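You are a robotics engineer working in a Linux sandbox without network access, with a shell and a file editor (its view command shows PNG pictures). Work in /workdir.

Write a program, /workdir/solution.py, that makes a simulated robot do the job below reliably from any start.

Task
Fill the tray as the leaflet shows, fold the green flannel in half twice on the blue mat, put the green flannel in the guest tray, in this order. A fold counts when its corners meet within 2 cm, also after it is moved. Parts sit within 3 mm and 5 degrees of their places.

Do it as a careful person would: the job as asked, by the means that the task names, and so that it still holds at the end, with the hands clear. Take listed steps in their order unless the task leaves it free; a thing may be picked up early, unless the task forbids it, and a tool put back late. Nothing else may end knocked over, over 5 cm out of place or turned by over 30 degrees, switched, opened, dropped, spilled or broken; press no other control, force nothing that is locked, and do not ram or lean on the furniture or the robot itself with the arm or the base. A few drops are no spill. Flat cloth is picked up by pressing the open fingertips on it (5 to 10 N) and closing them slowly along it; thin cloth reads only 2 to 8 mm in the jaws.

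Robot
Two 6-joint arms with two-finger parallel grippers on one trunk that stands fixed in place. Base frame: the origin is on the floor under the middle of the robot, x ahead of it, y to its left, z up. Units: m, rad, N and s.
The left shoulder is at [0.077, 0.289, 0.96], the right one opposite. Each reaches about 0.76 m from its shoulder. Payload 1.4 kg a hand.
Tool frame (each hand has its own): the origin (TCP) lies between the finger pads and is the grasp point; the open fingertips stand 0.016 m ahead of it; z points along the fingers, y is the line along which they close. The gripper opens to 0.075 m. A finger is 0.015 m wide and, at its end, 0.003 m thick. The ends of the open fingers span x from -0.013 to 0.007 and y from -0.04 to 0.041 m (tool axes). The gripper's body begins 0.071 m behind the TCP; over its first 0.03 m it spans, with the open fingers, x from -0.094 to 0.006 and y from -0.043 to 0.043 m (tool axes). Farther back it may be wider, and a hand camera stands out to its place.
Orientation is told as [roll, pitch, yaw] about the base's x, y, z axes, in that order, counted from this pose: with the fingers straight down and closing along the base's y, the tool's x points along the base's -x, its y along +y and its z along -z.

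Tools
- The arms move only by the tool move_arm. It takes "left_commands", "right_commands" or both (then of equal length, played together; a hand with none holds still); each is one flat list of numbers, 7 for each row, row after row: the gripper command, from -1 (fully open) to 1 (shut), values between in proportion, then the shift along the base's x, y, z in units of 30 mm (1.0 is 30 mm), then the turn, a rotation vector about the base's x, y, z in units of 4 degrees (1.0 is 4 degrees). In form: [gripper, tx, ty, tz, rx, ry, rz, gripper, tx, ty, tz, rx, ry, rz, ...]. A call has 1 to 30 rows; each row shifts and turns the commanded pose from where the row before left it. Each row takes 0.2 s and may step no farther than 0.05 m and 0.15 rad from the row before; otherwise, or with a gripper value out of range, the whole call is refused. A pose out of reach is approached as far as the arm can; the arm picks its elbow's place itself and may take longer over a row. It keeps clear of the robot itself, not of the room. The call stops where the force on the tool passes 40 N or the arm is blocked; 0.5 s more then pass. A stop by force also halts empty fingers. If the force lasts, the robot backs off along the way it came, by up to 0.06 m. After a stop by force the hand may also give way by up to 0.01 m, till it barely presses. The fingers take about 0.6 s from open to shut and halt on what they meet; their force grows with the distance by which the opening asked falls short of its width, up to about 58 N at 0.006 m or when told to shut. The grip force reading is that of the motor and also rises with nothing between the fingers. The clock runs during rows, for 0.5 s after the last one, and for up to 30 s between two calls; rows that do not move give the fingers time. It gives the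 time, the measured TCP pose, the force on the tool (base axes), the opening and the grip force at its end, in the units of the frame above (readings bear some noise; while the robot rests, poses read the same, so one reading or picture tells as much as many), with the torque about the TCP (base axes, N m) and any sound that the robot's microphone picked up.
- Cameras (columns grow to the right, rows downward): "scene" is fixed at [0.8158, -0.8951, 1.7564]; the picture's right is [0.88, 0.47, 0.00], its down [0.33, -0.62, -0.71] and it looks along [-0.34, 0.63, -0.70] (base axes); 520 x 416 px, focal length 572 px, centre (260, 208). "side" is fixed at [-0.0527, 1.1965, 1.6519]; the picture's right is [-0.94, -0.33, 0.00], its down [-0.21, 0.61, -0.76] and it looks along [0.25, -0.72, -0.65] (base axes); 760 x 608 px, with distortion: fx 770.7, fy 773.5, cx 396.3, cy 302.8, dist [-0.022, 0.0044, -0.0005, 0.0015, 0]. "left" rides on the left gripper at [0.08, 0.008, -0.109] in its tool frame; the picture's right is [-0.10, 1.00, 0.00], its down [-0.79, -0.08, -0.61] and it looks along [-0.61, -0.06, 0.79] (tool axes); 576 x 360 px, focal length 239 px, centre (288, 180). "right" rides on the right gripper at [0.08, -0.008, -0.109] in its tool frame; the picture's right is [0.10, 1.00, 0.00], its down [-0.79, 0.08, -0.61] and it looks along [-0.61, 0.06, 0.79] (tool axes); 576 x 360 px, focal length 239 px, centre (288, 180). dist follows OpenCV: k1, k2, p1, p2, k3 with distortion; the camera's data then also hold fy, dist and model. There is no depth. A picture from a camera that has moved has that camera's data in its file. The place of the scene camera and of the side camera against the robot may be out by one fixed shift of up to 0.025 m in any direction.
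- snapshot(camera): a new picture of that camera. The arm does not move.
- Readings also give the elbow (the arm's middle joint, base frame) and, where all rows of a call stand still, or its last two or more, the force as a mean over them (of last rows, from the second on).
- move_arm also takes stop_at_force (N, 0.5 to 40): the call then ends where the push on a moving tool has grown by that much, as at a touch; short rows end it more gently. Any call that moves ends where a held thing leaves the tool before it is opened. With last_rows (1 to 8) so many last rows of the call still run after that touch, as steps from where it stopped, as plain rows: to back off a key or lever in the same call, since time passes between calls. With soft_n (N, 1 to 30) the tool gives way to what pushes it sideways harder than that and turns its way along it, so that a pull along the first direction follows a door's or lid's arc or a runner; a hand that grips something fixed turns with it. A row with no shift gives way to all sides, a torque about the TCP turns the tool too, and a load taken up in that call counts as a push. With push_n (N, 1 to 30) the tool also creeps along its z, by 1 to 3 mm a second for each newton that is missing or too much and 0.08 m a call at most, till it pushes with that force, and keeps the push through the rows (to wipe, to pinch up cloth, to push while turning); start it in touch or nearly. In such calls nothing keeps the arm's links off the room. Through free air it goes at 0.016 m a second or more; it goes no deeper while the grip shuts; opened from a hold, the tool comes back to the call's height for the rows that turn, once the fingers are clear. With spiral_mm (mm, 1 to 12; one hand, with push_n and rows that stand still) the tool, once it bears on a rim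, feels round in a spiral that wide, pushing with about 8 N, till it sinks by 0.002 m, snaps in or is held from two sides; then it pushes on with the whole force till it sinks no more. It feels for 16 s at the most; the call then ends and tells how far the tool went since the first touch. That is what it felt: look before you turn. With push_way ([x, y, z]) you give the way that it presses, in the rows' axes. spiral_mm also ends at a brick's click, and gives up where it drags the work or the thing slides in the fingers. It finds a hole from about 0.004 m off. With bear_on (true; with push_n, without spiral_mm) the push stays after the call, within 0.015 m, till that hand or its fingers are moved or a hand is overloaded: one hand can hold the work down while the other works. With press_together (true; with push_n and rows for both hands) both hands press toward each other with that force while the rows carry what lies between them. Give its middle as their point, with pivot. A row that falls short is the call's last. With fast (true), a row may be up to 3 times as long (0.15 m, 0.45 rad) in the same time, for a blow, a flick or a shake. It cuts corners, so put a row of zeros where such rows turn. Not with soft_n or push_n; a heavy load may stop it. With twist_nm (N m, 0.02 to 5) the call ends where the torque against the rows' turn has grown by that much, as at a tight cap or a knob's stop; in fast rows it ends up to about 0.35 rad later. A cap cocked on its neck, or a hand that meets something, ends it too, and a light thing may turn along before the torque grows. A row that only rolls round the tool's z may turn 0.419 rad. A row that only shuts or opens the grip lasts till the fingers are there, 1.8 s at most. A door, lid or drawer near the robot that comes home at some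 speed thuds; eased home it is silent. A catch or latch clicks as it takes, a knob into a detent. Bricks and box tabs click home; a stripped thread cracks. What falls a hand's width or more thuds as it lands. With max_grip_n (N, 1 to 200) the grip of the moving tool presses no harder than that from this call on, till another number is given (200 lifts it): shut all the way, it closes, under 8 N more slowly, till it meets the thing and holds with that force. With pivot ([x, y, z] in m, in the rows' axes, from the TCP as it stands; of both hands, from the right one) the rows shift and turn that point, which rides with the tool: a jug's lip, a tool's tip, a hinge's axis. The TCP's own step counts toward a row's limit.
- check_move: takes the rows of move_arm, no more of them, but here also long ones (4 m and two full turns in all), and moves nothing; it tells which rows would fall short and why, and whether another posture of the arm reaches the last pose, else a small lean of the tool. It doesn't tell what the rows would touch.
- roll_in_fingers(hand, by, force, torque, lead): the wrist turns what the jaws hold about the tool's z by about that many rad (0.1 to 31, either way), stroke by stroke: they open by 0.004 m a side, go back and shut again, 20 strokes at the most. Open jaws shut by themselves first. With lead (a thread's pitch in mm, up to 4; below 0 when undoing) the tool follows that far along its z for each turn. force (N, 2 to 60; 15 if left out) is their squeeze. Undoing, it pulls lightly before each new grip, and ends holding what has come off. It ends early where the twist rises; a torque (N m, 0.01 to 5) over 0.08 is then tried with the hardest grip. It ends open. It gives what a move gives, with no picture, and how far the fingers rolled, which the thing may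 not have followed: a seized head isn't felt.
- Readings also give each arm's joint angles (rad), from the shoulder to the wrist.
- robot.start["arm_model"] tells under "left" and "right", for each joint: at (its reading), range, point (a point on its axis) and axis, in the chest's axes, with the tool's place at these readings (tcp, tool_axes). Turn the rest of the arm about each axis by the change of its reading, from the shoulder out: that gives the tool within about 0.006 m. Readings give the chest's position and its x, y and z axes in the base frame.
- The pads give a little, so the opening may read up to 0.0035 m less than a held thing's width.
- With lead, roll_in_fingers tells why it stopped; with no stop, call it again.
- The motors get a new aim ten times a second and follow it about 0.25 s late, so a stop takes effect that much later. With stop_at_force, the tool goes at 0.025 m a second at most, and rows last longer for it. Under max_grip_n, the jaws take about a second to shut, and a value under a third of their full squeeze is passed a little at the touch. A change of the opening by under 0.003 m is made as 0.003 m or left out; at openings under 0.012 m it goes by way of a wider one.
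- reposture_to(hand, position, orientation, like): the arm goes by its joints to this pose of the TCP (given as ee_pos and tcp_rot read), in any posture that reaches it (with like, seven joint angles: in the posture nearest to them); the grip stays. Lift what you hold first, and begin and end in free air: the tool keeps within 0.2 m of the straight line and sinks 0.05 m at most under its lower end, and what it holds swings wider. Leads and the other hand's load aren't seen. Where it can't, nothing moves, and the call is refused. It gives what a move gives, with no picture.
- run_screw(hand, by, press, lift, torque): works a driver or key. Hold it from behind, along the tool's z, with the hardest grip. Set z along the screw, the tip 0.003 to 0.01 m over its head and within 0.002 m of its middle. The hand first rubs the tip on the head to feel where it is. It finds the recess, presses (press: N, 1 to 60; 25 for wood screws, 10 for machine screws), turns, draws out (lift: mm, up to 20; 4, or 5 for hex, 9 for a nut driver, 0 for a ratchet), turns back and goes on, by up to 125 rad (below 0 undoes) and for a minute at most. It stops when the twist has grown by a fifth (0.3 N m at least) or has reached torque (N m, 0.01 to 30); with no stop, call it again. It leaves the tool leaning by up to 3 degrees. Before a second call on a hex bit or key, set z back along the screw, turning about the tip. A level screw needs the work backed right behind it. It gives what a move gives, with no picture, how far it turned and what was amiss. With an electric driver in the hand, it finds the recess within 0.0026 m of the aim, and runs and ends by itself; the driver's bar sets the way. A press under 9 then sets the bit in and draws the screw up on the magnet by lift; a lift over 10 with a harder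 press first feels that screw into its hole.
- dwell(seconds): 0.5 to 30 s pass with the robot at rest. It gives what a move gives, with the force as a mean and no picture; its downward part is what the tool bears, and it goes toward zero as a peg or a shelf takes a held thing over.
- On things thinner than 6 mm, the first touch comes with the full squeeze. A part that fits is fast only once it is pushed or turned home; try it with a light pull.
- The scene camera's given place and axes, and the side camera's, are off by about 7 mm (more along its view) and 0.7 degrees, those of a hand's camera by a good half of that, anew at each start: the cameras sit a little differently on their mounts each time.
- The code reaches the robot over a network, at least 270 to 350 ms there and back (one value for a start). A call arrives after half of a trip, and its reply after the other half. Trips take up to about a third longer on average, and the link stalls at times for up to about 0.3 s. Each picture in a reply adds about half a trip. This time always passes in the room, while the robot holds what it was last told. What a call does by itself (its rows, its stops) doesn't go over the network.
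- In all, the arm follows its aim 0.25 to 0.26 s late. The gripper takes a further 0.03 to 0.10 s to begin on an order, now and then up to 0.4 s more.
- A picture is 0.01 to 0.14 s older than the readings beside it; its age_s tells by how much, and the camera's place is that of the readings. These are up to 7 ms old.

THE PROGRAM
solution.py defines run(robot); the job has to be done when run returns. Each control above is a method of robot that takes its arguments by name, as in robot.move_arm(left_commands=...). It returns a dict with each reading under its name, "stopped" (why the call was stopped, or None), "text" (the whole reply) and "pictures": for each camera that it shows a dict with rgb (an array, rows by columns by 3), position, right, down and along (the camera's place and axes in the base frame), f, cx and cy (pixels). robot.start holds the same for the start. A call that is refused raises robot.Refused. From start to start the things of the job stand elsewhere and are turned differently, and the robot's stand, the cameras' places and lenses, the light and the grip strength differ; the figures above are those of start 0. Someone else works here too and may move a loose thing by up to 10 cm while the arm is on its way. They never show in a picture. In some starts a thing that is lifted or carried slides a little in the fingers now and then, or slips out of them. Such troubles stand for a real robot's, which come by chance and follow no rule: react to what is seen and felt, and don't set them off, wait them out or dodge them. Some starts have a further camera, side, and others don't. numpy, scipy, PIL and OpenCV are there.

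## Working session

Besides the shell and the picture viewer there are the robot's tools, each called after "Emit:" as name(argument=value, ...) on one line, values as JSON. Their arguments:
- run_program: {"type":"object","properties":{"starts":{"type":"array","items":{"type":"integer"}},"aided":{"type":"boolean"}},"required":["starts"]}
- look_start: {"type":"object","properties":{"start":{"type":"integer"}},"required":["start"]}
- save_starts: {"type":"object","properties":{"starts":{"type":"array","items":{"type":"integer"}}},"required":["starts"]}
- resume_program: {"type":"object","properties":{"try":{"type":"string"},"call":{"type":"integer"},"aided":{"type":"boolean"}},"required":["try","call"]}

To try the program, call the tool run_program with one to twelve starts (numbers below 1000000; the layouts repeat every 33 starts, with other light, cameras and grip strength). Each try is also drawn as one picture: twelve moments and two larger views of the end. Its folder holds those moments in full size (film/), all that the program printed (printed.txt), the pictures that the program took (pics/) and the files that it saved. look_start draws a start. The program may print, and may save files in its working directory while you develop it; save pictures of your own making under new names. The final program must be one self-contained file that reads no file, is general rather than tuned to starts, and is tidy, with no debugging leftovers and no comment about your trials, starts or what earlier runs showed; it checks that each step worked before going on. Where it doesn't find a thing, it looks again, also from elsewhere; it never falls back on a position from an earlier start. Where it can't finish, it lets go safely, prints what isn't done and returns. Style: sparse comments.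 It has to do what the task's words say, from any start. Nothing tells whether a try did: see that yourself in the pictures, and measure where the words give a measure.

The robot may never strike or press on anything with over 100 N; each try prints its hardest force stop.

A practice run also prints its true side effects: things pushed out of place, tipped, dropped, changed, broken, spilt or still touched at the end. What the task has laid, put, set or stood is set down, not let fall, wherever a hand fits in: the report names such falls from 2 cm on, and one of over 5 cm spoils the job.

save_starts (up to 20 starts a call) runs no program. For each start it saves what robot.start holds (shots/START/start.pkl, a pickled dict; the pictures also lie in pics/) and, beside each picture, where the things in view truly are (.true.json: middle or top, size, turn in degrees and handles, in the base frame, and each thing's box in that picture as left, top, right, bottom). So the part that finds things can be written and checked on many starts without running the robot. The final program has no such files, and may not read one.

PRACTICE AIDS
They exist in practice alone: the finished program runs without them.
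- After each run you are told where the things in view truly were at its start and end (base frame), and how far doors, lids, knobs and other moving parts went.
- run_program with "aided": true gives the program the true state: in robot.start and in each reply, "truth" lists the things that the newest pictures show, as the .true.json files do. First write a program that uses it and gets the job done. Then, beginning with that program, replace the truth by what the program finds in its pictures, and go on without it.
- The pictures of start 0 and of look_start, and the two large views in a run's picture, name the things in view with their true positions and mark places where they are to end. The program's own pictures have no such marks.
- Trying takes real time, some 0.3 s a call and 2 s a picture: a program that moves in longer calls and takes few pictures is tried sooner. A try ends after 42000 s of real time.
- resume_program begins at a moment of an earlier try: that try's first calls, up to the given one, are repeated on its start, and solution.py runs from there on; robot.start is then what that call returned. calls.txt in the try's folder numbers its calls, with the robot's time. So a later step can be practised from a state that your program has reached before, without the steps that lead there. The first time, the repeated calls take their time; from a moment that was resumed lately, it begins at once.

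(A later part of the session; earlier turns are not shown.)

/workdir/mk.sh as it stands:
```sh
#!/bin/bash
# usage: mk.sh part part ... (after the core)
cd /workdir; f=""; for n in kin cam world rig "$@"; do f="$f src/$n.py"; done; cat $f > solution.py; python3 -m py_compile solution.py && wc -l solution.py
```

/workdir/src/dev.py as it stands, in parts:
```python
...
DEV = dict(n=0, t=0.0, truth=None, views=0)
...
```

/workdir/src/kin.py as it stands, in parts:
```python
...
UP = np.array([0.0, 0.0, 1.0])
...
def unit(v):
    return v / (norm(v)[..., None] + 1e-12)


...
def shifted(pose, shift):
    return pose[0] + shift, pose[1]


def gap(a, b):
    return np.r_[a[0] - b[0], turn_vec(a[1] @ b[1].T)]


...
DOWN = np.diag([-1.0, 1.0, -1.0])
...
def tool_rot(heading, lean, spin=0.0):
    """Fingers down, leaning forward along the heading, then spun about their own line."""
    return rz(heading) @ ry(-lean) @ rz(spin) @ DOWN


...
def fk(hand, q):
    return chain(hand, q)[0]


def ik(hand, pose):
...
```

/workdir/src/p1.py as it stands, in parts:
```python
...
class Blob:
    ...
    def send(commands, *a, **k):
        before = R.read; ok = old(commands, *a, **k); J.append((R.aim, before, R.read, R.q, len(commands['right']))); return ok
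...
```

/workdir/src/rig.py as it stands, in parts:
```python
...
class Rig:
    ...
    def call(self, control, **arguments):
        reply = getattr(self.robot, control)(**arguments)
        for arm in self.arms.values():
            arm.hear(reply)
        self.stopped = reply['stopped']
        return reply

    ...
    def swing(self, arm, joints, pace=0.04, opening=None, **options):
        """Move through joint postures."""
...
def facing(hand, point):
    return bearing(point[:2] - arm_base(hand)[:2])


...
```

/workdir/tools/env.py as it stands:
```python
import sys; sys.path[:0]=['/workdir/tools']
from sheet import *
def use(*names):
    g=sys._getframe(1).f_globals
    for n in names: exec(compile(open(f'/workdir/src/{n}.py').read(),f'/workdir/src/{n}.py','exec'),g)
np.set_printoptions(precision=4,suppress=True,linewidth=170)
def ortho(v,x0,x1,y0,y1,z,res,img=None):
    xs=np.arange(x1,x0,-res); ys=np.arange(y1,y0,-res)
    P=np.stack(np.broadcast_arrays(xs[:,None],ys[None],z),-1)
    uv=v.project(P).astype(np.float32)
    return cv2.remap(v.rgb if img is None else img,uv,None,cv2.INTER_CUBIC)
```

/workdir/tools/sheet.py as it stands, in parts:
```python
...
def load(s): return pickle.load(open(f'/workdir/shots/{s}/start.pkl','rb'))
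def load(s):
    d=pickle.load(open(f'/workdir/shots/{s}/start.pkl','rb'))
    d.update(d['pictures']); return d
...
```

View /workdir/v/a.png

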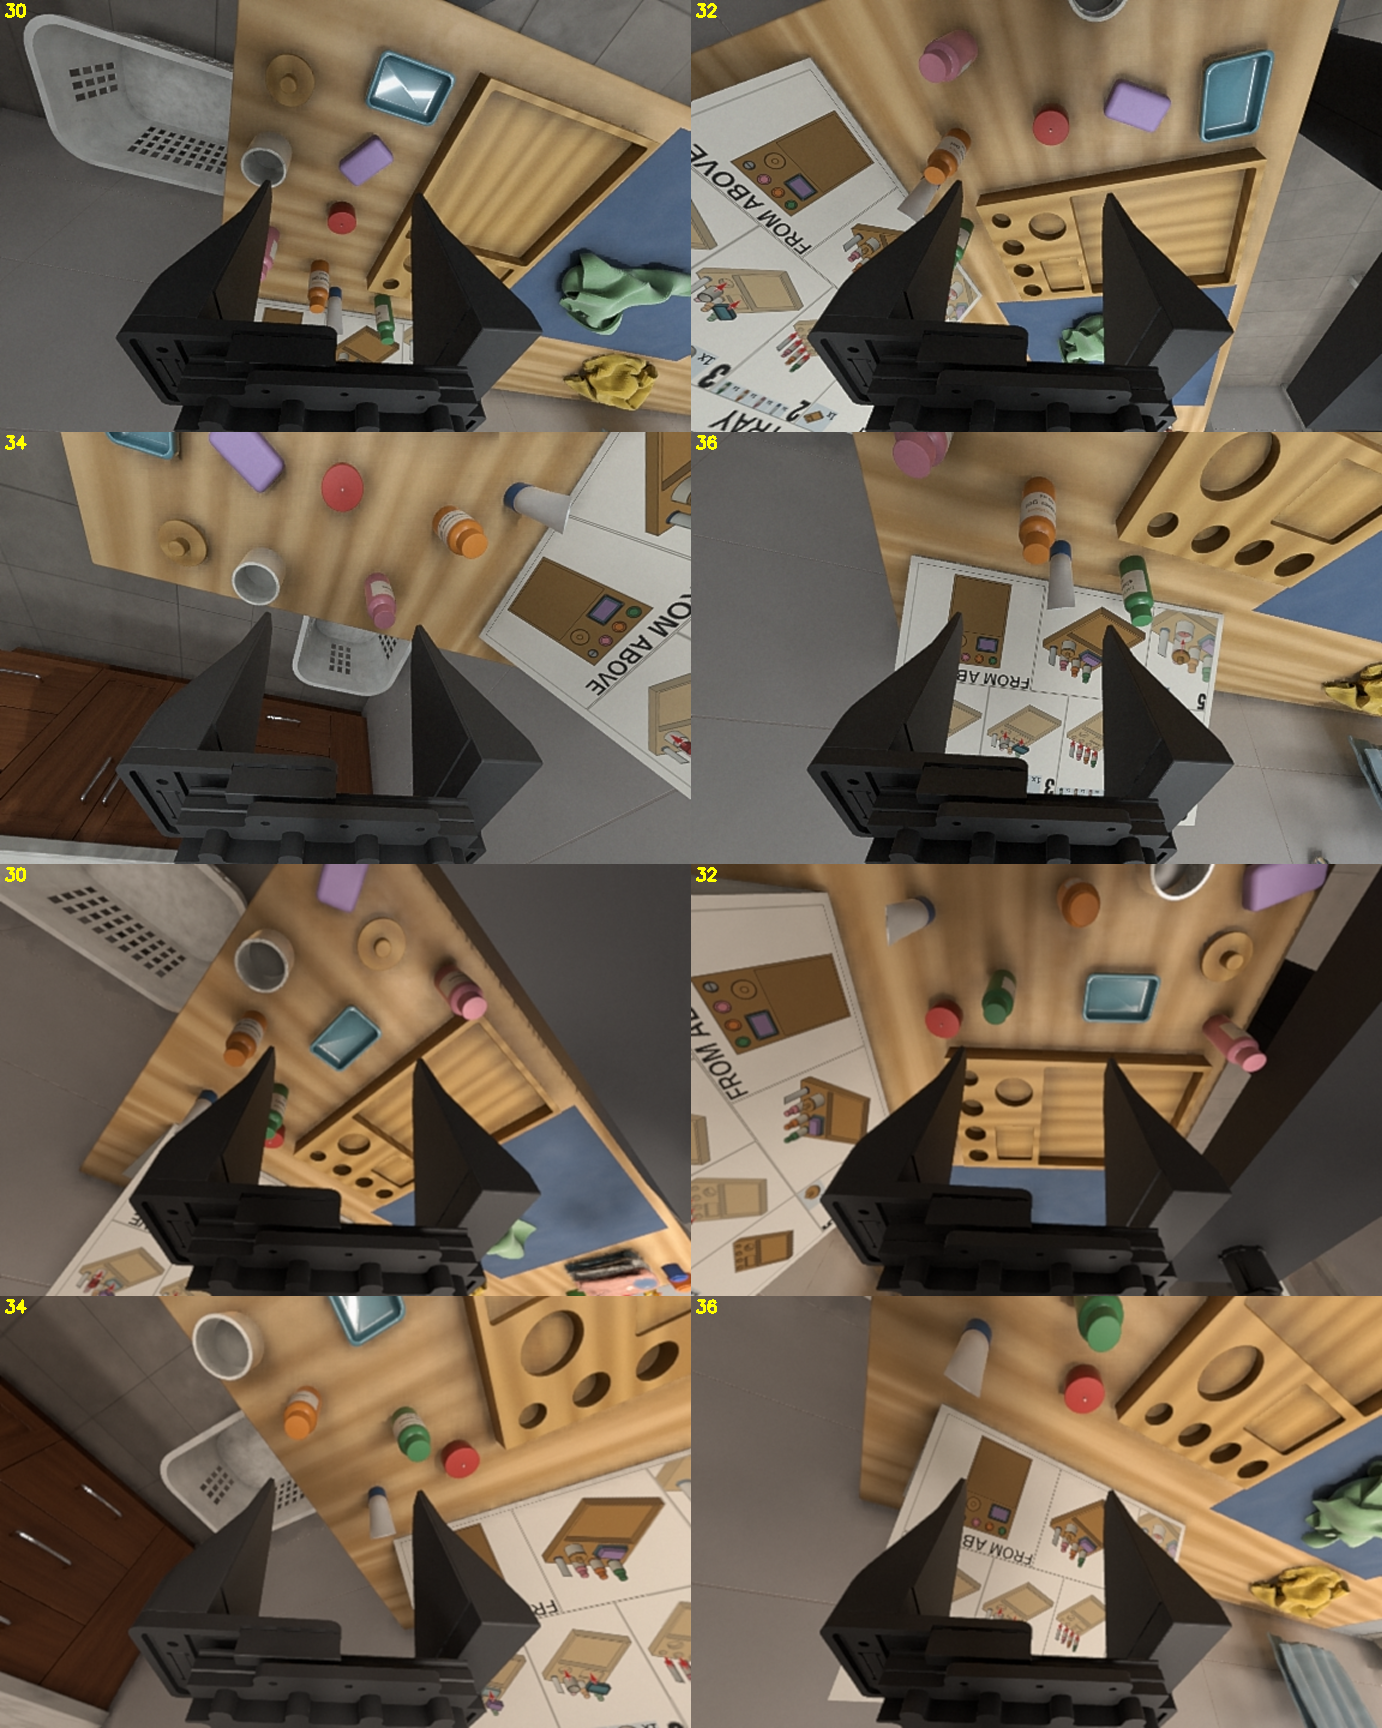

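```bash
cd /workdir/tools; python3 - <<'E'
from vw import *
np.set_printoptions(precision=1)
for s in (0,15):
    J=pickle.load(open(f'../runs/025_start{s}/joints.pkl','rb'))
    pa=None
    for aim,before,read,q,n in J[:26]:
        a,b,r=(ik('right',p)*1000 for p in (aim,before,read))
        print(n,'daim',None if pa is None else a-pa,'dq',r-b,'aim-q',a-r)
        pa=a
    print(r)
E
```

```text
12 daim None dq [  188.8   686.7 -1494.1   390.6    -6.8  1253.3] aim-q [  5.8  -9.6  38.5 -20.    2.    3.9]
2 daim [  7.6 -15.3  33.2  -9.7   0.    0. ] dq [10.4 -6.  38.6 -7.5 -0.5  2.9] aim-q [  3.  -18.8  33.1 -22.2   2.5   1. ]
2 daim [ -6.9 -10.7   0.   -4.    0.   -0. ] dq [-2.6 -9.4  5.9 -5.6  0.4  3.8] aim-q [ -1.4 -20.1  27.2 -20.6   2.1  -2.8]
2 daim [ -3.   -2.1 -39.   -0.    0.   -0. ] dq [ -0.8 -17.3 -17.4 -12.5  -0.1   2.3] aim-q [-3.5 -5.   5.6 -8.1  2.2 -5.1]
2 daim [-1.5 23.8 10.4 24.8  0.  -0. ] dq [-1.2  4.3 23.  10.7 -1.5 -0.7] aim-q [-3.9 14.5 -7.   6.   3.7 -4.3]
2 daim [ -0.    9.3 -10.2   2.3   3.2   0. ] dq [ -0.2  11.6 -14.3   8.8   1.9   0.9] aim-q [-3.6 12.2 -2.9 -0.5  4.9 -5.2]
2 daim [ 0.  -0.  10.  -8.3  0.   0. ] dq [-0.5 12.8 -2.5 -1.   4.6  0.7] aim-q [-3.1 -0.6  9.6 -7.8  0.3 -5.9]
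2 daim [  7.2  -8.4 -17.7  -6.7   0.    0. ] dq [  6.1  -1.3 -17.7  -1.9   2.7   2.2] aim-q [ -2.   -7.7   9.5 -12.6  -2.4  -8.1]
2 daim [-1.7 -2.2 13.9 -5.1 -5.  -5.3] dq [-0.1 -3.  10.4 -7.4 -0.2 -4.6] aim-q [ -3.6  -6.9  13.  -10.3  -7.3  -8.8]
2 daim [-1.1  0.   3.7 16.2 -3.2 -0. ] dq [-1.  -1.2 -2.  17.8 -8.2 -2.3] aim-q [ -3.7  -5.7  18.7 -11.9  -2.3  -6.5]
2 daim [ -0.   14.3   5.4 -14.1   8.9  -0. ] dq [  0.1   1.2  28.2 -22.1   5.6   0.3] aim-q [-3.7  7.4 -4.1 -3.9  1.1 -6.8]
2 daim [  0.    1.4 -22.   13.7   0.    0. ] dq [ -2.2   7.7 -23.1   6.4  -1.9  -1.3] aim-q [-1.5  1.2 -3.   3.5  3.  -5.5]
2 daim [  5.8 -13.    0.    0.    0.    0. ] dq [  2.4  -4.7 -11.3  10.9  -2.   -0.7] aim-q [ 1.9 -7.1  8.3 -7.4  5.  -4.8]
2 daim [  4.4 -10.9  39.  -28.4   4.3  13.7] dq [  6.4 -10.4  49.9 -32.    7.1  12.4] aim-q [-0.2 -7.6 -2.5 -3.8  2.2 -3.4]
2 daim [-4.1 -1.6 -9.2  0.   0.  -4.9] dq [-5.2 -9.2 -2.6 -5.3 -1.7 -2.5] aim-q [ 0.9  0.1 -9.1  1.5  3.8 -5.8]
2 daim [-3.9 12.7 -3.6  7.4  0.  -0. ] dq [ 0.7  4.7 -8.1  8.6  1.9  0.8] aim-q [-3.7  8.1 -4.6  0.3  1.9 -6.6]
2 daim [-1.2  2.4 14.6 -7.3 -8.3  0. ] dq [ -2.5   4.1  21.9 -12.4  -5.2  -0. ] aim-q [ -2.4   6.5 -11.9   5.3  -1.2  -6.6]
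2 daim [  0.   -0.  -16.7   8.5   0.   -0. ] dq [  1.9   0.2 -21.8  12.8   3.4   1.4] aim-q [-4.3  6.2 -6.8  1.  -4.7 -8. ]
2 daim [ -1.3 -13.7  16.1  -8.1  -2.3  -4.5] dq [-1.5 -6.6 20.3 -9.8 -1.3 -2.2] aim-q [ -4.1  -0.8 -11.    2.7  -5.6 -10.4]
2 daim [ -2.7   8.6  18.4 -14.6   0.   -5.2] dq [-1.   3.1 -1.8 -3.4 -2.  -9.1] aim-q [-5.8  4.7  9.2 -8.5 -3.5 -6.5]
2 daim [ -1.7 -12.5   3.9  -4.9   0.    0. ] dq [-1.1 -5.2  8.7 -7.5  1.2 -0.2] aim-q [-6.5 -2.6  4.3 -5.9 -4.8 -6.3]
2 daim [ -0.8  12.4 -14.6  12.1   0.   -0. ] dq [-0.3 -0.7  2.   0.6 -1.2 -0.2] aim-q [ -7.   10.4 -12.3   5.5  -3.5  -6.2]
2 daim [ 0.   4.  -6.4 -0.   0.   0. ] dq [ -0.3   4.2 -11.1   3.9  -0.5   0.5] aim-q [-6.7 10.2 -7.6  1.6 -3.  -6.7]
2 daim [-0.   0.  17.8 -7.8  0.  -0. ] dq [ 0.   5.4 11.8 -3.2  0.7 -0.5] aim-q [-6.7  4.8 -1.7 -3.1 -3.7 -6.2]
2 daim [  0.  -15.4 -10.9   0.    0.    0. ] dq [  0.2  -1.9 -30.9  12.8   1.2   1.4] aim-q [ -6.9  -8.7  18.4 -15.9  -4.9  -7.6]
2 daim [ -0.6  -6.4  38.4 -24.4   0.    0. ] dq [  0.1  -3.1  47.9 -31.7   0.4  -1.4] aim-q [ -7.5 -12.    8.9  -8.5  -5.3  -6.2]
[ 483.4 1008.2  767.   938.1 1595.8   61.3]
9 daim None dq [ 185.1  151.8 -614.7  563.3 -288.7 -577.4] aim-q [ 3.9  0.   1.1  1.8 -2.9 -3.6]
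2 daim [  7.4   8.4 -23.4  19.2   0.   -0. ] dq [  9.    5.3 -20.8  17.4  -2.1  -2.8] aim-q [ 2.3  3.1 -1.6  3.7 -0.8 -0.7]
2 daim [  0.  -12.4   9.2   0.    0.   -0. ] dq [  3.4   4.  -12.7  15.7   2.4   1.3] aim-q [ -1.1 -13.4  20.3 -12.   -3.2  -2. ]
2 daim [ -4.9  -6.9  14.2 -13.2  -3.    0. ] dq [ -2.5 -14.1  35.3 -25.2  -0.2  -0.5] aim-q [-3.4 -6.2 -0.8 -0.1 -6.1 -1.5]
2 daim [ -1.3  18.2 -22.7  13.8   0.   -0. ] dq [-2.6 -0.3  1.9 -3.8 -6.5 -1.5] aim-q [ -2.1  12.3 -25.5  17.5   0.5  -0. ]
2 daim [  5.6   6.1 -20.1  13.3   7.3  -0. ] dq [  3.5   2.9 -18.4  10.6   7.2   0.4] aim-q [ -0.   15.6 -27.2  20.2   0.5  -0.5]
2 daim [-4.5  3.5 -3.4  3.7  0.  -0. ] dq [ -1.5  13.8 -24.5  17.7   0.1   0.5] aim-q [-3.1  5.2 -6.1  6.2  0.4 -1. ]
2 daim [ -2.  -13.8  28.8 -27.5  -7.    0. ] dq [ -0.9 -10.6  44.2 -35.6  -6.    0.1] aim-q [ -4.1   2.  -21.5  14.4  -0.6  -1. ]
2 daim [ -0.9  11.3 -22.2  14.7   6.9   0. ] dq [ -0.7   1.7 -16.2   7.6   8.2   0.2] aim-q [ -4.3  11.6 -27.5  21.4  -1.9  -1.3]
2 daim [-0.   5.3 -7.7  7.9 -6.5 -0. ] dq [  1.   14.3 -22.2  19.9  -2.4  -0.9] aim-q [ -5.3   2.6 -13.    9.4  -6.   -0.4]
2 daim [ -1.2 -15.9  30.5 -23.4  -2.2  -0. ] dq [-3.3  0.4  9.9 -8.4 -7.1 -0.2] aim-q [ -3.2 -13.7   7.5  -5.6  -1.1  -0.1]
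2 daim [-0.  -7.2  2.7 -2.2  8.6 -0. ] dq [ -1.7 -16.5  15.5 -15.    7.2   0.3] aim-q [-1.6 -4.4 -5.2  7.2  0.3 -0.4]
2 daim [  5.1  18.1 -12.2  11.7  -6.8   0. ] dq [  5.2  16.9 -21.6  19.8   0.6   2.1] aim-q [-1.7 -3.2  4.2 -0.9 -7.1 -2.6]
2 daim [  6.6  -4.1   7.7 -14.5   0.   -0. ] dq [  5.5  -5.1  13.7 -16.6  -3.1  -0.5] aim-q [-0.6 -2.2 -1.8  1.3 -4.  -2. ]
2 daim [ -4.1  12.1 -10.    6.6   0.    0. ] dq [ -2.9  15.7 -23.6  13.9  -2.4  -0.8] aim-q [-1.8 -5.8 11.8 -6.  -1.7 -1.2]
2 daim [ -0.  -11.   15.   -8.7   8.3  -0. ] dq [ 0.7 -2.8  3.  -2.1  6.6 -1.2] aim-q [ -2.5 -14.   23.8 -12.5   0.1   0. ]
2 daim [ 0.  -7.7 12.  -6.6 -6.5  8. ] dq [  0.7 -14.8  48.2 -26.3  -1.8   9.1] aim-q [ -3.2  -7.  -12.4   7.2  -4.6  -1.1]
2 daim [ -0.8  18.  -29.8  16.1   0.    0. ] dq [ -1.2   5.4 -29.4  12.   -0.2  -1.2] aim-q [ -2.9   5.6 -12.8  11.3  -4.4   0. ]
2 daim [ 0.  -0.  -4.1  5.9  0.   0. ] dq [ 0.5 -0.8 -0.4  1.3  0.2  0.5] aim-q [ -3.4   6.4 -16.4  15.9  -4.6  -0.5]
2 daim [ -0.9  18.2 -25.7   9.4   0.    0. ] dq [ -3.1  16.5 -35.7  17.2  -2.7  -2. ] aim-q [-1.2  8.1 -6.5  8.1 -1.9  1.5]
2 daim [  5.5   4.1  16.7 -17.2   0.   -0. ] dq [  6.3   9.5  10.9 -10.3   3.    3.1] aim-q [-2.   2.7 -0.7  1.3 -4.9 -1.6]
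2 daim [ -3.9 -13.7  -9.9   6.7   0.    0. ] dq [ -3.    0.5 -30.8  18.3  -2.1  -1. ] aim-q [ -2.9 -11.4  20.3 -10.3  -2.7  -0.6]
2 daim [ -1.1  -4.6  21.8 -11.8   0.    0. ] dq [ -2.  -12.1  52.8 -27.7   0.8   0.1] aim-q [ -1.9  -3.9 -10.7   5.6  -3.5  -0.7]
2 daim [ -1.4  15.7 -23.8  12.    0.   -0. ] dq [ -0.9   2.5 -24.2   6.7  -0.7   0. ] aim-q [ -2.5   9.3 -10.3  11.   -2.8  -0.8]
2 daim [ 0.   3.3 -3.   6.7  0.   0. ] dq [ 4.5  3.  -1.1  6.2  2.4  1.4] aim-q [ -7.    9.6 -12.2  11.5  -5.2  -2.2]
2 daim [ -3.2 -22.2  40.2 -31.8  -2.6  -6. ] dq [ -5.8  -1.   15.7 -13.8  -2.   -2.6] aim-q [ -4.5 -11.6  12.3  -6.5  -5.8  -5.5]
[ 759.3 1032.6  684.1 1074.2 1596.1   14.4]
```

```bash
cd /workdir; cat > src/p2.py <<'E'

def run(robot):
    rig = Rig(robot); R = rig.arms['right']; J = []
    rng = np.random.default_rng(int(abs(robot.start['right_ee_pos'][1]) * 1e5))
    def log(tag): J.append((tag, DEV['t'], R.aim, R.read, R.q))
    def go(tag, poses, **k): rig.send({'right': poses}, **k); log(tag)
    for p, lean in (((0.5, -0.3, 0.9), 0.3), ((0.55, -0.02, 0.9), 0.65)):
        p = np.array(p); home = p, tool_rot(facing('right', p), lean)
        rig.swing(R, [ik('right', home)]); log('home')
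        for k in range(3): go('zero', [R.aim])
        for k in range(8):
            go('step', [shifted(R.aim, unit(rng.normal(size=3)) * rng.uniform(0.002, 0.008))])
            go('zero', [R.aim]); 
            if k % 2: go('zero5', [R.aim] * 5)
            else: rig.call('dwell', seconds=2); log('dwell')
        for d in ((0, 0, -1), (0, 0, 1), (1, 0, 0), (-1, 0, 0), (0, 1, 0), (0, -1, 0)):
            for k in range(10): go('small', [shifted(R.aim, np.array(d) * 0.0012)], rest=2)
        for k in range(6):
            goal = shifted(home, rng.normal(size=3) * 0.004); q = ik('right', goal)
            amp = np.array([0.008, 0.02, 0.02, 0.02, 0.02, 0.015])
            go('dither', [fk('right', q + amp * (1 - i / 12) * (-1) ** i) for i in range(12)] + [goal], rest=2)
            go('zero', [R.aim])
        for k in range(6):
            goal = shifted(home, rng.normal(size=3) * 0.004)
            go('up', [shifted(goal, 0.03 * UP)], rest=1)
            go('down', [shifted(goal, z * UP) for z in np.linspace(0.025, 0, 6)], rest=2)
            for i in range(3): go('on', [shifted(R.aim, -0.003 * UP), shifted(R.aim, -0.006 * UP)], rest=2)
        for k in range(4):
            R.aim = shifted(home, rng.normal(size=3) * 0.004)
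            rig.call('reposture_to', hand='right', position=R.aim[0].tolist(), orientation=Rot.from_matrix(R.aim[1] @ DOWN).as_euler('xyz').tolist()); log('repost')
            go('zero', [R.aim])
    pickle.dump(J, open('joints.pkl', 'wb'))
E
./mk.sh setup z0 p2 dev
```

```text
1179 solution.py
```

Emit:
run_program(starts=[0,12])

```text
start 0: the program ran to its end; ended at 429 s after 277 calls; force stops 0; side effects: none; picture: runs/026_start0/film.png
truly, at the start (base frame, m): green mini bottle middle [0.665, -0.061, 0.781], turned 22.0 degrees; orange mini bottle middle [0.614, -0.189, 0.781], turned -105.0 degrees; pink mini bottle middle [0.569, -0.277, 0.781], turned 121.0 degrees; mini toothpaste middle [0.668, -0.148, 0.782], turned 118.0 degrees; teal dish middle [0.326, -0.172, 0.749], turned -90.0 degrees; lilac soap middle [0.413, -0.186, 0.751], turned -32.0 degrees; china pot middle [0.439, -0.294, 0.762], turned -32.0 degrees; red votive candle middle [0.5, -0.188, 0.754], turned 49.0 degrees; bamboo lid middle [0.354, -0.287, 0.753], turned 105.0 degrees; green flannel middle [0.51, 0.286, 0.764], its own corners [[0.596, 0.283, 0.748], [0.507, 0.253, 0.743], [0.554, 0.227, 0.76], [0.446, 0.427, 0.744]], 22% lying open; blue mat top [0.48, 0.425, 0.74], turned 90.0 degrees; guest tray top [0.398, 0.0, 0.748], turned -90.0 degrees; guest tray middle [0.455, 0.0, 0.754], turned -90.0 degrees
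truly, at the end (base frame, m): green mini bottle middle [0.665, -0.061, 0.781], turned 22.0 degrees; orange mini bottle middle [0.614, -0.189, 0.781], turned -105.0 degrees; pink mini bottle middle [0.569, -0.277, 0.781], turned 121.0 degrees; mini toothpaste middle [0.668, -0.148, 0.782], turned 118.0 degrees; teal dish middle [0.326, -0.172, 0.749], turned -90.0 degrees; lilac soap middle [0.413, -0.186, 0.751], turned -32.0 degrees; china pot middle [0.439, -0.294, 0.762], turned -32.0 degrees; red votive candle middle [0.5, -0.188, 0.754], turned 49.0 degrees; bamboo lid middle [0.354, -0.287, 0.753], turned 105.0 degrees; green flannel middle [0.51, 0.286, 0.764], its own corners [[0.596, 0.283, 0.748], [0.507, 0.253, 0.743], [0.554, 0.227, 0.76], [0.446, 0.427, 0.744]], 22% lying open; blue mat top [0.48, 0.425, 0.74], turned 90.0 degrees; guest tray top [0.398, 0.0, 0.748], turned -90.0 degrees; guest tray middle [0.455, 0.0, 0.754], turned -90.0 degrees; leaflet middle [0.812, -0.093, 0.873], turned -87.0 degrees

start 12: the program ran to its end; ended at 436 s after 277 calls; force stops 0; side effects: none; picture: runs/026_start12/film.png
truly, at the start (base frame, m): green mini bottle middle [0.662, -0.234, 0.781], turned 101.0 degrees; orange mini bottle middle [0.652, -0.401, 0.781], turned 58.0 degrees; pink mini bottle middle [0.419, -0.261, 0.781], turned -14.0 degrees; mini toothpaste middle [0.638, -0.32, 0.782], turned -108.0 degrees; teal dish middle [0.34, -0.301, 0.749], turned -118.0 degrees; lilac soap middle [0.525, -0.303, 0.751], turned 129.0 degrees; china pot middle [0.424, -0.345, 0.762], turned -96.0 degrees; red votive candle middle [0.583, -0.392, 0.754], turned 95.0 degrees; bamboo lid middle [0.342, -0.4, 0.753], turned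 -4.0 degrees; green flannel middle [0.451, 0.213, 0.764], its own corners [[0.535, 0.236, 0.745], [0.454, 0.188, 0.743], [0.514, 0.18, 0.757], [0.36, 0.333, 0.743]], 21% lying open; blue mat top [0.48, 0.325, 0.74], turned 90.0 degrees; guest tray top [0.398, -0.1, 0.748], turned -90.0 degrees; guest tray middle [0.455, -0.1, 0.754], turned -90.0 degrees
truly, at the end (base frame, m): green mini bottle middle [0.662, -0.234, 0.781], turned 101.0 degrees; orange mini bottle middle [0.652, -0.401, 0.781], turned 58.0 degrees; pink mini bottle middle [0.419, -0.261, 0.781], turned -14.0 degrees; mini toothpaste middle [0.638, -0.32, 0.782], turned -108.0 degrees; teal dish middle [0.34, -0.301, 0.749], turned -118.0 degrees; lilac soap middle [0.525, -0.303, 0.751], turned 129.0 degrees; china pot middle [0.424, -0.345, 0.762], turned -96.0 degrees; red votive candle middle [0.583, -0.392, 0.754], turned 95.0 degrees; bamboo lid middle [0.342, -0.4, 0.753], turned -4.0 degrees; green flannel middle [0.451, 0.213, 0.764], its own corners [[0.535, 0.236, 0.745], [0.454, 0.188, 0.743], [0.514, 0.18, 0.757], [0.36, 0.333, 0.743]], 21% lying open; blue mat top [0.48, 0.325, 0.74], turned 90.0 degrees; guest tray top [0.398, -0.1, 0.748], turned -90.0 degrees; guest tray middle [0.455, -0.1, 0.754], turned -90.0 degrees; leaflet middle [0.811, -0.129, 0.873], turned -87.0 degrees
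```

```bash
cd /workdir/tools; cat ../runs/026_start0/say.txt; python3 - <<'E'
from vw import *
f=lambda a:' '.join('%5.1f'%x for x in a)
J=pickle.load(open(f'../runs/026_start0/joints.pkl','rb'))
pa=None
for tag,t,aim,read,q in J[:136]:
    if pa is not None: print('%-6s'%tag,'da',f((aim[0]-pa[0])*1e3),'| dp',f((read[0]-pr[0])*1e3),'| err',f(gap(read,aim)[:3]*1e3),'| jq',f((ik('right',read)-ik('right',aim))*1e3))
    pa,pr=aim,read
E
```

```text
[277 428s] cpu 0.53435404
zero   da   0.0   0.0   0.0 | dp   0.2   0.8  -0.9 | err  -1.4  -0.6   2.5 | jq  -0.2  -9.3   4.7   2.6   2.9  -0.2
zero   da   0.0   0.0   0.0 | dp   0.0   0.0   0.0 | err  -1.4  -0.6   2.5 | jq  -0.2  -9.3   4.7   2.6   2.9  -0.2
zero   da   0.0   0.0   0.0 | dp   0.0   0.0   0.0 | err  -1.4  -0.6   2.5 | jq  -0.2  -9.3   4.7   2.6   2.9  -0.2
step   da   4.4  -2.0   2.2 | dp   6.1  -2.0   1.8 | err   0.3  -0.6   2.1 | jq  -0.7  -8.8   6.5  -6.7   3.0   3.2
zero   da   0.0   0.0   0.0 | dp   0.0   1.0   0.1 | err   0.3   0.4   2.2 | jq   2.0  -8.9   6.2  -6.3   4.2   3.8
dwell  da   0.0   0.0   0.0 | dp   0.1   0.0   0.1 | err   0.4   0.4   2.3 | jq   2.0  -8.5   5.3  -5.7   4.2   3.8
step   da   0.9   5.9   2.8 | dp   0.3   7.0   1.8 | err  -0.2   1.5   1.3 | jq   3.4 -10.6  12.7 -11.1   1.1   3.2
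zero   da   0.0   0.0   0.0 | dp  -0.1   0.0  -0.1 | err  -0.3   1.5   1.2 | jq   3.4  -8.9  10.3  -8.3   1.1   3.2
zero5  da   0.0   0.0   0.0 | dp   0.0   0.1   0.0 | err  -0.3   1.6   1.2 | jq   3.6  -8.9  10.3  -8.3   1.1   3.4
step   da   4.1   1.2   3.8 | dp   3.8   0.4   4.7 | err  -0.6   0.7   2.1 | jq   1.8 -14.6  16.3 -12.7   0.7   1.6
zero   da   0.0   0.0   0.0 | dp   0.0  -0.1   0.0 | err  -0.6   0.6   2.1 | jq   1.5 -14.6  16.3 -12.7   0.6   1.4
dwell  da   0.0   0.0   0.0 | dp   0.1   0.1   0.0 | err  -0.5   0.7   2.1 | jq   1.8 -14.2  15.6 -12.4   0.7   1.6
step   da   0.3   1.6   2.9 | dp  -0.3   1.1   2.5 | err  -1.1   0.2   1.7 | jq  -0.2 -14.8  18.0 -12.2  -1.9  -0.2
zero   da   0.0   0.0   0.0 | dp   0.0   0.0  -0.1 | err  -1.1   0.2   1.6 | jq  -0.2 -14.8  18.4 -12.6  -1.9  -0.2
zero5  da   0.0   0.0   0.0 | dp   0.1   0.1   0.1 | err  -1.0   0.3   1.7 | jq   0.1 -14.4  17.3 -12.0  -1.8   0.0
step   da  -6.7  -4.0   1.0 | dp  -6.5  -2.4  -4.0 | err  -0.8   1.9  -3.3 | jq   3.7   5.3   4.0  -2.3  -0.4   5.4
zero   da   0.0   0.0   0.0 | dp   0.0   0.1  -0.3 | err  -0.8   2.0  -3.6 | jq   4.6   7.5   1.5  -0.0   1.8   6.4
dwell  da   0.0   0.0   0.0 | dp   0.0  -0.1   0.1 | err  -0.8   1.9  -3.5 | jq   4.4   5.5   4.6  -3.0   1.8   6.2
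step   da   0.9  -2.5   2.6 | dp   0.1  -2.5   1.0 | err  -1.6   1.9  -5.1 | jq   4.4   3.7  13.4  -9.1   2.1   7.0
zero   da   0.0   0.0   0.0 | dp   0.0   0.1   0.1 | err  -1.6   2.0  -5.0 | jq   4.6   3.7  13.1  -8.8   2.2   7.3
zero5  da   0.0   0.0   0.0 | dp   0.1  -0.1   0.1 | err  -1.5   1.9  -4.9 | jq   4.4   4.1  12.1  -8.1   2.1   7.0
step   da   0.2   0.4   6.3 | dp  -0.1  -0.1   6.3 | err  -1.7   1.4  -4.8 | jq   4.0   1.5  16.1 -10.5   4.3   7.7
zero   da   0.0   0.0   0.0 | dp   0.0  -0.1  -0.2 | err  -1.7   1.3  -5.0 | jq   3.0   1.5  16.8 -11.3   2.0   6.7
dwell  da   0.0   0.0   0.0 | dp   0.1   0.0   0.2 | err  -1.6   1.3  -4.8 | jq   3.0   1.9  15.4 -10.3   2.0   6.7
step   da   1.6   4.9   4.7 | dp   1.3   2.5   5.9 | err  -1.9  -1.1  -3.6 | jq  -1.6  -3.3  19.0 -11.7   2.1   0.4
zero   da   0.0   0.0   0.0 | dp  -0.1  -0.1   0.2 | err  -2.0  -1.2  -3.4 | jq  -2.6  -6.9  24.3 -16.3  -0.2  -0.5
zero5  da   0.0   0.0   0.0 | dp   0.1   0.1   0.1 | err  -1.9  -1.1  -3.3 | jq  -2.4  -6.5  23.2 -15.7  -0.7  -2.3
small  da   0.0   0.0  -1.2 | dp   0.1  -0.1   0.0 | err  -1.8  -1.2  -2.1 | jq  -2.6  -6.4  18.2 -10.8  -0.2  -0.5
small  da   0.0   0.0  -1.2 | dp   1.3   0.1   1.7 | err  -0.5  -1.1   0.8 | jq  -2.4  -6.7   7.8  -5.1  -0.7  -2.3
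small  da   0.0   0.0  -1.2 | dp   0.2   0.1   0.0 | err  -0.3  -1.0   2.0 | jq  -2.2  -6.1   2.1   0.0  -0.6  -2.1
small  da   0.0   0.0  -1.2 | dp  -0.1   0.1  -0.1 | err  -0.4  -0.9   3.1 | jq  -1.9  -6.9  -1.1   3.9  -0.5  -1.9
small  da   0.0   0.0  -1.2 | dp  -0.6  -0.1  -2.1 | err  -1.0  -1.0   2.2 | jq  -2.2  -7.2   2.7   2.4  -0.6  -2.1
small  da   0.0   0.0  -1.2 | dp   0.4   0.2  -0.4 | err  -0.6  -0.8   3.0 | jq  -1.7  -5.7  -2.8   6.5  -0.5  -1.6
small  da   0.0   0.0  -1.2 | dp   0.9   0.0  -0.2 | err   0.3  -0.8   4.0 | jq  -1.7  -4.2  -8.8   9.0  -0.5  -1.7
small  da   0.0   0.0  -1.2 | dp  -1.3   0.1  -2.8 | err  -1.0  -0.7   2.4 | jq  -1.5  -5.2  -1.3   6.6  -0.4  -1.4
small  da   0.0   0.0  -1.2 | dp   0.3  -0.1  -0.5 | err  -0.7  -0.8   3.1 | jq  -1.7  -6.3  -2.2   6.5  -0.5  -1.6
small  da   0.0   0.0  -1.2 | dp  -0.2  -0.3  -1.6 | err  -0.9  -1.1   2.7 | jq  -2.4  -5.0  -2.9   7.9  -0.7  -2.3
small  da   0.0   0.0   1.2 | dp   0.0   0.0  -0.1 | err  -0.9  -1.1   1.4 | jq  -2.4  -4.5   1.5   3.0  -0.7  -2.3
small  da   0.0   0.0   1.2 | dp   0.0   0.5   0.0 | err  -0.9  -0.6   0.2 | jq  -1.3  -4.0   5.5  -1.5  -0.4  -1.2
small  da   0.0   0.0   1.2 | dp   0.0   0.3   0.1 | err  -0.9  -0.3  -0.9 | jq  -0.6  -3.6   9.2  -5.6  -0.2  -0.5
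small  da   0.0   0.0   1.2 | dp   0.3  -0.1   1.1 | err  -0.6  -0.4  -1.0 | jq  -0.8  -4.4  11.1  -8.7  -0.2  -0.8
small  da   0.0   0.0   1.2 | dp   0.1  -0.2   0.7 | err  -0.5  -0.6  -1.5 | jq  -1.3  -3.8  12.2 -10.4  -0.3  -1.2
small  da   0.0   0.0   1.2 | dp   0.1   0.1   2.1 | err  -0.4  -0.5  -0.6 | jq  -1.0  -3.7   8.4  -6.7  -0.3  -1.0
small  da   0.0   0.0   1.2 | dp   0.4   0.0   1.9 | err  -0.0  -0.5   0.1 | jq  -1.0  -4.3   6.8  -6.5  -0.3  -1.0
small  da   0.0   0.0   1.2 | dp   0.5  -0.2   2.3 | err   0.5  -0.7   1.2 | jq  -1.5  -3.5   1.2  -2.8  -0.4  -1.4
small  da   0.0   0.0   1.2 | dp   0.6   0.2   1.3 | err   1.1  -0.5   1.3 | jq  -1.0  -2.9   0.3  -4.3  -0.2  -1.0
small  da   0.0   0.0   1.2 | dp   0.0   0.4   1.0 | err   1.1  -0.1   1.1 | jq  -0.2  -0.8  -2.6  -1.6  -0.6  -2.1
small  da   1.2   0.0   0.0 | dp   0.3  -0.2   0.5 | err   0.2  -0.3   1.6 | jq  -0.6  -6.9   5.4  -5.4  -0.1  -0.6
small  da   1.2   0.0   0.0 | dp   1.0  -0.2   0.9 | err  -0.0  -0.5   2.5 | jq  -1.0  -8.0   3.5  -2.5  -0.2  -1.0
small  da   1.2   0.0   0.0 | dp   2.3   0.1   0.0 | err   1.1  -0.4   2.5 | jq  -0.8  -3.1  -4.2   0.3  -0.2  -0.8
small  da   1.2   0.0   0.0 | dp   0.1   0.0   0.1 | err  -0.0  -0.4   2.6 | jq  -0.8  -8.0   3.2  -2.2  -0.2  -0.8
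small  da   1.2   0.0   0.0 | dp   0.5  -0.2  -0.3 | err  -0.7  -0.6   2.3 | jq  -1.2  -9.0   5.8  -1.8  -0.3  -1.2
small  da   1.2   0.0   0.0 | dp   1.6  -0.1  -0.4 | err  -0.3  -0.7   1.9 | jq  -1.4  -9.3   8.2  -5.8  -0.4  -1.4
small  da   1.2   0.0   0.0 | dp   1.6   0.4   0.9 | err   0.1  -0.3   2.8 | jq  -0.5  -7.6   1.9  -1.3  -0.1  -0.5
small  da   1.2   0.0   0.0 | dp   2.2  -0.1  -0.8 | err   1.1  -0.4   2.0 | jq  -0.8  -3.0  -2.3  -1.7  -0.2  -0.8
small  da   1.2   0.0   0.0 | dp   0.6   0.6  -0.4 | err   0.5   0.2   1.6 | jq   0.5  -5.7   3.6  -4.9  -0.4  -1.4
small  da   1.2   0.0   0.0 | dp   1.6   0.1   1.1 | err   0.9   0.3   2.7 | jq   0.7  -6.1   0.3  -3.1  -0.3  -1.2
small  da  -1.2   0.0   0.0 | dp   0.0   0.0   0.0 | err   2.1   0.3   2.7 | jq   0.7  -0.6  -8.7   0.3  -0.3  -1.3
small  da  -1.2   0.0   0.0 | dp  -2.6  -0.8  -3.0 | err   0.7  -0.5  -0.3 | jq  -1.0   5.4  -7.8   4.4  -0.3  -1.0
small  da  -1.2   0.0   0.0 | dp  -1.3   0.4  -1.3 | err   0.6  -0.1  -1.6 | jq  -0.2  10.6 -11.6   8.0  -0.1  -0.1
small  da  -1.2   0.0   0.0 | dp  -1.9  -0.3  -1.2 | err  -0.1  -0.4  -2.8 | jq  -0.9  13.1 -11.2  10.2  -0.4  -0.8
small  da  -1.2   0.0   0.0 | dp  -1.8   0.3  -0.5 | err  -0.7  -0.1  -3.3 | jq  -0.2  10.4  -4.9   6.5  -0.8  -2.1
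small  da  -1.2   0.0   0.0 | dp  -1.0   0.0   1.0 | err  -0.5  -0.1  -2.3 | jq  -0.2  11.1 -10.0  10.9  -0.8  -2.1
small  da  -1.2   0.0   0.0 | dp  -0.8  -0.1  -0.1 | err  -0.1  -0.2  -2.4 | jq  -0.4  12.9 -12.4  11.5  -0.3  -0.4
small  da  -1.2   0.0   0.0 | dp  -1.0  -0.1   0.0 | err   0.1  -0.3  -2.4 | jq  -0.6  13.7 -13.7  11.9  -0.3  -0.6
small  da  -1.2   0.0   0.0 | dp  -1.8   0.1  -1.0 | err  -0.5  -0.2  -3.4 | jq  -0.4  11.2  -5.7   6.4  -0.8  -2.3
small  da  -1.2   0.0   0.0 | dp  -1.1   0.1   0.4 | err  -0.4  -0.1  -3.0 | jq  -0.2  11.6  -7.7   8.1  -0.8  -2.1
small  da   0.0   1.2   0.0 | dp   0.0   1.2  -0.1 | err  -0.4  -0.1  -3.1 | jq  -0.2  11.6  -7.4   7.8  -0.8  -2.1
small  da   0.0   1.2   0.0 | dp   0.0   0.6   1.0 | err  -0.4  -0.7  -2.1 | jq  -1.6   9.2  -7.3   8.1  -1.2  -3.4
small  da   0.0   1.2   0.0 | dp  -0.4   2.0   0.0 | err  -0.8   0.1  -2.1 | jq  -0.5   7.5  -4.6   7.1  -2.9  -2.3
small  da   0.0   1.2   0.0 | dp   0.2   1.0   0.0 | err  -0.6  -0.1  -2.1 | jq  -1.0   6.2  -2.4   4.1  -3.0  -2.8
small  da   0.0   1.2   0.0 | dp  -0.2   1.2   0.1 | err  -0.8  -0.1  -2.0 | jq  -0.9   5.3  -1.3   4.0  -2.5  -0.8
small  da   0.0   1.2   0.0 | dp   0.0   0.8   0.4 | err  -0.8  -0.5  -1.6 | jq  -2.2   6.2  -4.4   7.1  -3.9  -2.1
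small  da   0.0   1.2   0.0 | dp  -0.1   2.0   0.0 | err  -0.9   0.3  -1.6 | jq  -0.4   5.8  -3.9   6.9  -3.4  -0.3
small  da   0.0   1.2   0.0 | dp   0.0   0.6  -0.7 | err  -0.9  -0.3  -2.3 | jq  -1.8   5.9  -1.2   4.2  -3.8  -1.6
small  da   0.0   1.2   0.0 | dp   0.2   0.6   0.2 | err  -0.7  -0.9  -2.1 | jq  -3.2   6.6  -3.1   5.4  -4.2  -2.9
small  da   0.0   1.2   0.0 | dp   0.0   2.1   0.4 | err  -0.7   0.0  -1.7 | jq  -1.9   4.5  -1.1   3.4  -6.4  -3.6
small  da   0.0  -1.2   0.0 | dp   0.1  -0.5   0.1 | err  -0.6   0.7  -1.6 | jq  -0.3   5.0  -2.3   4.2  -5.3  -0.2
small  da   0.0  -1.2   0.0 | dp  -0.5  -0.6  -0.9 | err  -1.1   1.3  -2.5 | jq   1.1   4.2   2.4   1.2  -4.9   1.2
small  da   0.0  -1.2   0.0 | dp   0.3  -1.2   0.1 | err  -0.8   1.3  -2.4 | jq   1.1   5.5  -0.0   2.4  -4.3   3.1
small  da   0.0  -1.2   0.0 | dp   0.0  -0.4  -0.1 | err  -0.8   2.1  -2.5 | jq   3.0   5.6   0.2   2.1  -3.8   4.8
small  da   0.0  -1.2   0.0 | dp  -0.1  -1.3   0.1 | err  -0.9   2.0  -2.4 | jq   3.5   5.2   0.4   2.3  -1.6   5.3
small  da   0.0  -1.2   0.0 | dp   0.2  -2.0   0.1 | err  -0.7   1.2  -2.3 | jq   1.7   7.0  -2.9   4.9  -1.9   4.5
small  da   0.0  -1.2   0.0 | dp  -0.1  -0.8  -0.2 | err  -0.8   1.6  -2.5 | jq   2.6   6.6  -1.5   3.9  -1.6   5.4
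small  da   0.0  -1.2   0.0 | dp   0.0  -1.1   0.1 | err  -0.8   1.7  -2.4 | jq   3.2   6.6  -1.9   4.3  -0.4   6.0
small  da   0.0  -1.2   0.0 | dp   0.2  -1.0   0.4 | err  -0.6   1.9  -2.0 | jq   3.7   5.3  -1.2   2.9   0.1   7.4
small  da   0.0  -1.2   0.0 | dp   0.3  -1.2   0.0 | err  -0.3   1.9  -2.0 | jq   3.7   6.6  -3.3   3.7   0.1   7.4
dither da -10.2  -6.9 -29.3 | dp -10.1  -9.1 -26.7 | err  -0.2  -0.3   0.6 | jq  -0.7  -0.3  -2.0   3.3  -0.8  -2.6
zero   da   0.0   0.0   0.0 | dp   0.0   0.0   0.0 | err  -0.2  -0.3   0.6 | jq  -0.7  -0.3  -2.0   3.3  -0.8  -2.6
dither da  16.0  -2.5   7.2 | dp  16.2  -3.5   6.1 | err  -0.1  -1.3  -0.6 | jq  -2.1   1.1   0.3  -0.4   2.0  -0.1
zero   da   0.0   0.0   0.0 | dp   0.0   0.0   0.0 | err  -0.1  -1.3  -0.6 | jq  -2.1   1.1   0.3  -0.4   2.0  -0.1
dither da -12.4   9.9  -4.3 | dp -12.4  10.3  -4.5 | err  -0.0  -0.9  -0.8 | jq  -2.1   3.2  -2.3   2.0  -1.3  -4.0
zero   da   0.0   0.0   0.0 | dp  -0.1   0.0   0.0 | err  -0.1  -0.9  -0.8 | jq  -2.1   2.8  -1.7   1.8  -1.3  -4.0
dither da   3.4  -6.8   4.4 | dp   2.6  -6.1   5.3 | err  -1.0  -0.2   0.1 | jq  -0.4   2.9  -5.6   9.8  -0.1  -0.4
zero   da   0.0   0.0   0.0 | dp   0.0   0.0   0.0 | err  -1.0  -0.2   0.1 | jq  -0.4   2.9  -5.6   9.8  -0.1  -0.4
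dither da  -8.1   3.1  -2.5 | dp  -6.9   3.1  -1.2 | err   0.3  -0.1   1.4 | jq  -1.1   0.1  -5.8   5.7  -1.7   0.9
zero   da   0.0   0.0   0.0 | dp   0.0   0.0   0.0 | err   0.3  -0.1   1.4 | jq  -1.5   0.1  -5.8   5.7  -2.8   0.5
dither da   4.6  -2.6   2.7 | dp   4.5  -2.8   2.2 | err   0.2  -0.4   0.9 | jq  -0.8   1.2  -5.6   5.4   0.3   1.1
zero   da   0.0   0.0   0.0 | dp   0.1  -0.2   0.3 | err   0.3  -0.6   1.2 | jq  -1.3   0.4  -5.5   5.1   0.2   0.7
up     da   4.8  -3.8  22.0 | dp   5.1  -2.0  23.4 | err   0.6   1.3   2.6 | jq   2.9  -8.6   4.2  -5.6   2.0   6.6
down   da   0.0   0.0 -30.0 | dp   0.2  -1.4 -28.4 | err   0.8  -0.1   4.2 | jq   0.5  -6.5  -6.0   5.4   3.3   4.3
on     da   0.0   0.0  -6.0 | dp  -0.1   0.0  -6.3 | err   0.7  -0.1   3.9 | jq   0.5  -6.9  -4.0   3.9   3.3   4.3
on     da   0.0   0.0  -6.0 | dp  -0.1   0.6  -5.2 | err   0.6   0.5   4.7 | jq   1.9  -8.3  -5.2   6.4   3.7   5.6
on     da   0.0   0.0  -6.0 | dp  -0.7  -0.5  -5.9 | err  -0.1  -0.0   4.8 | jq  -0.1 -11.4  -0.6   5.0   1.1   3.8
up     da  -7.2   6.7  47.7 | dp  -9.2   6.9  40.9 | err  -2.2   0.1  -1.9 | jq  -0.5  -3.5  12.5  -4.0  -2.2  -0.5
down   da   0.0   0.0 -30.0 | dp   2.2  -0.7 -22.6 | err   0.0  -0.6   5.5 | jq  -2.1  -8.5  -8.2  11.6  -2.0  -0.1
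on     da   0.0   0.0  -6.0 | dp   0.6   0.2  -6.5 | err   0.6  -0.4   5.0 | jq  -1.6  -6.1  -9.9  11.0  -1.9   0.3
on     da   0.0   0.0  -6.0 | dp  -0.1  -0.1  -6.2 | err   0.5  -0.5   4.8 | jq  -1.9  -6.7  -8.2   9.9  -1.9   0.1
on     da   0.0   0.0  -6.0 | dp  -0.2  -0.4  -6.3 | err   0.3  -0.9   4.5 | jq  -2.8  -7.6  -5.7   8.2  -1.9   0.2
up     da  -0.6  -4.2  47.7 | dp   0.8  -4.2  38.5 | err   1.7  -0.8  -4.7 | jq  -1.9  16.0  -6.6  -2.4   0.3   1.0
down   da   0.0   0.0 -30.0 | dp  -2.6   1.0 -24.2 | err  -0.9   0.2   1.1 | jq   0.4  -2.4  -0.7   5.1   0.7   2.3
on     da   0.0   0.0  -6.0 | dp   0.1  -0.1  -4.7 | err  -0.8   0.1   2.4 | jq   0.1  -6.9   1.5   3.4   0.6   2.0
on     da   0.0   0.0  -6.0 | dp   0.6   0.0  -4.1 | err  -0.2   0.1   4.3 | jq   0.1 -10.9   0.7   3.2   0.6   2.1
on     da   0.0   0.0  -6.0 | dp   0.0  -0.8  -6.0 | err  -0.2  -0.7   4.3 | jq  -1.7  -9.3  -2.0   6.4   0.7   2.2
up     da   9.8   3.6  52.3 | dp   9.3   2.8  51.7 | err  -0.6  -1.5   3.6 | jq  -4.1 -14.0   8.8  -4.8  -2.6  -2.1
down   da   0.0   0.0 -30.0 | dp   1.0   1.1 -29.1 | err   0.4  -0.4   4.5 | jq  -1.7  -8.1  -4.5   5.5  -2.5  -1.6
on     da   0.0   0.0  -6.0 | dp   0.8   0.0  -6.0 | err   1.2  -0.4   4.5 | jq  -1.7  -4.1 -10.9   9.0  -2.5  -1.6
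on     da   0.0   0.0  -6.0 | dp  -1.1  -0.6  -6.4 | err   0.1  -1.0   4.1 | jq  -3.0  -8.7  -2.1   4.7  -2.3  -1.0
on     da   0.0   0.0  -6.0 | dp   0.1   0.3  -5.3 | err   0.2  -0.7   4.8 | jq  -2.3  -7.2  -7.6  10.7  -2.1  -0.3
up     da  -0.5   1.6  46.3 | dp   1.3   4.7  40.0 | err   2.0   2.3  -1.4 | jq   4.1  14.6 -17.8   8.2  -1.8   4.0
down   da   0.0   0.0 -30.0 | dp  -2.1  -1.7 -28.1 | err  -0.1   0.6   0.5 | jq  -0.0   0.3  -2.4   3.1  -3.4   1.9
on     da   0.0   0.0  -6.0 | dp  -0.2   0.4  -4.7 | err  -0.3   1.0   1.8 | jq   0.9  -2.5  -3.2   5.6  -3.1   2.8
on     da   0.0   0.0  -6.0 | dp   0.3  -0.1  -5.4 | err   0.0   0.9   2.4 | jq   0.7  -5.7   0.0   1.6  -3.2   2.6
on     da   0.0   0.0  -6.0 | dp   0.8   0.0  -3.9 | err   0.8   0.9   4.5 | jq   1.1  -7.2  -5.7   5.8  -2.0   2.9
up     da  -4.4  -2.7  41.9 | dp  -3.2  -2.2  35.1 | err   2.0   1.4  -2.3 | jq   2.5  18.5 -20.6  11.1  -0.7   4.3
down   da   0.0   0.0 -30.0 | dp  -1.9  -1.1 -25.7 | err   0.1   0.3   2.0 | jq   0.1   0.7  -9.3  10.5  -1.1   2.9
on     da   0.0   0.0  -6.0 | dp   0.2   0.2  -4.2 | err   0.3   0.5   3.8 | jq   0.5  -3.9  -8.8  10.7  -1.3   2.4
on     da   0.0   0.0  -6.0 | dp   0.3   0.0  -5.7 | err   0.6   0.5   4.1 | jq   0.5  -7.0  -4.7   5.6  -1.2   2.4
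on     da   0.0   0.0  -6.0 | dp  -1.0   0.0  -6.8 | err  -0.4   0.5   3.3 | jq   0.5  -8.5   0.9   3.7  -1.2   2.4
repost da  10.4   9.1  27.1 | dp  11.6   7.8  25.9 | err   0.8  -0.7   2.1 | jq  -2.8  -9.0   7.4  -9.5  -3.6  -2.7
zero   da   0.0   0.0   0.0 | dp   0.2  -0.1   0.2 | err   1.0  -0.8   2.3 | jq  -3.7  -8.3   5.5  -8.3  -5.9  -3.6
repost da  -0.0 -15.0  -7.2 | dp  -1.0 -13.2  -6.1 | err   0.0   1.0   3.4 | jq   2.2  -7.0  -1.8   3.7   1.2   4.0
zero   da   0.0   0.0   0.0 | dp  -0.1   0.0  -0.2 | err  -0.1   1.0   3.2 | jq   3.0  -7.3  -0.5   2.7   4.0   6.7
repost da -17.1   6.3   9.5 | dp -17.8   3.6   3.4 | err  -0.8  -1.7  -2.9 | jq  -3.2   8.4  -2.6   4.2   1.6  -1.2
zero   da   0.0   0.0   0.0 | dp   0.0   0.1  -0.4 | err  -0.8  -1.6  -3.3 | jq  -3.8   8.7  -1.4   2.7  -0.5  -1.7
```

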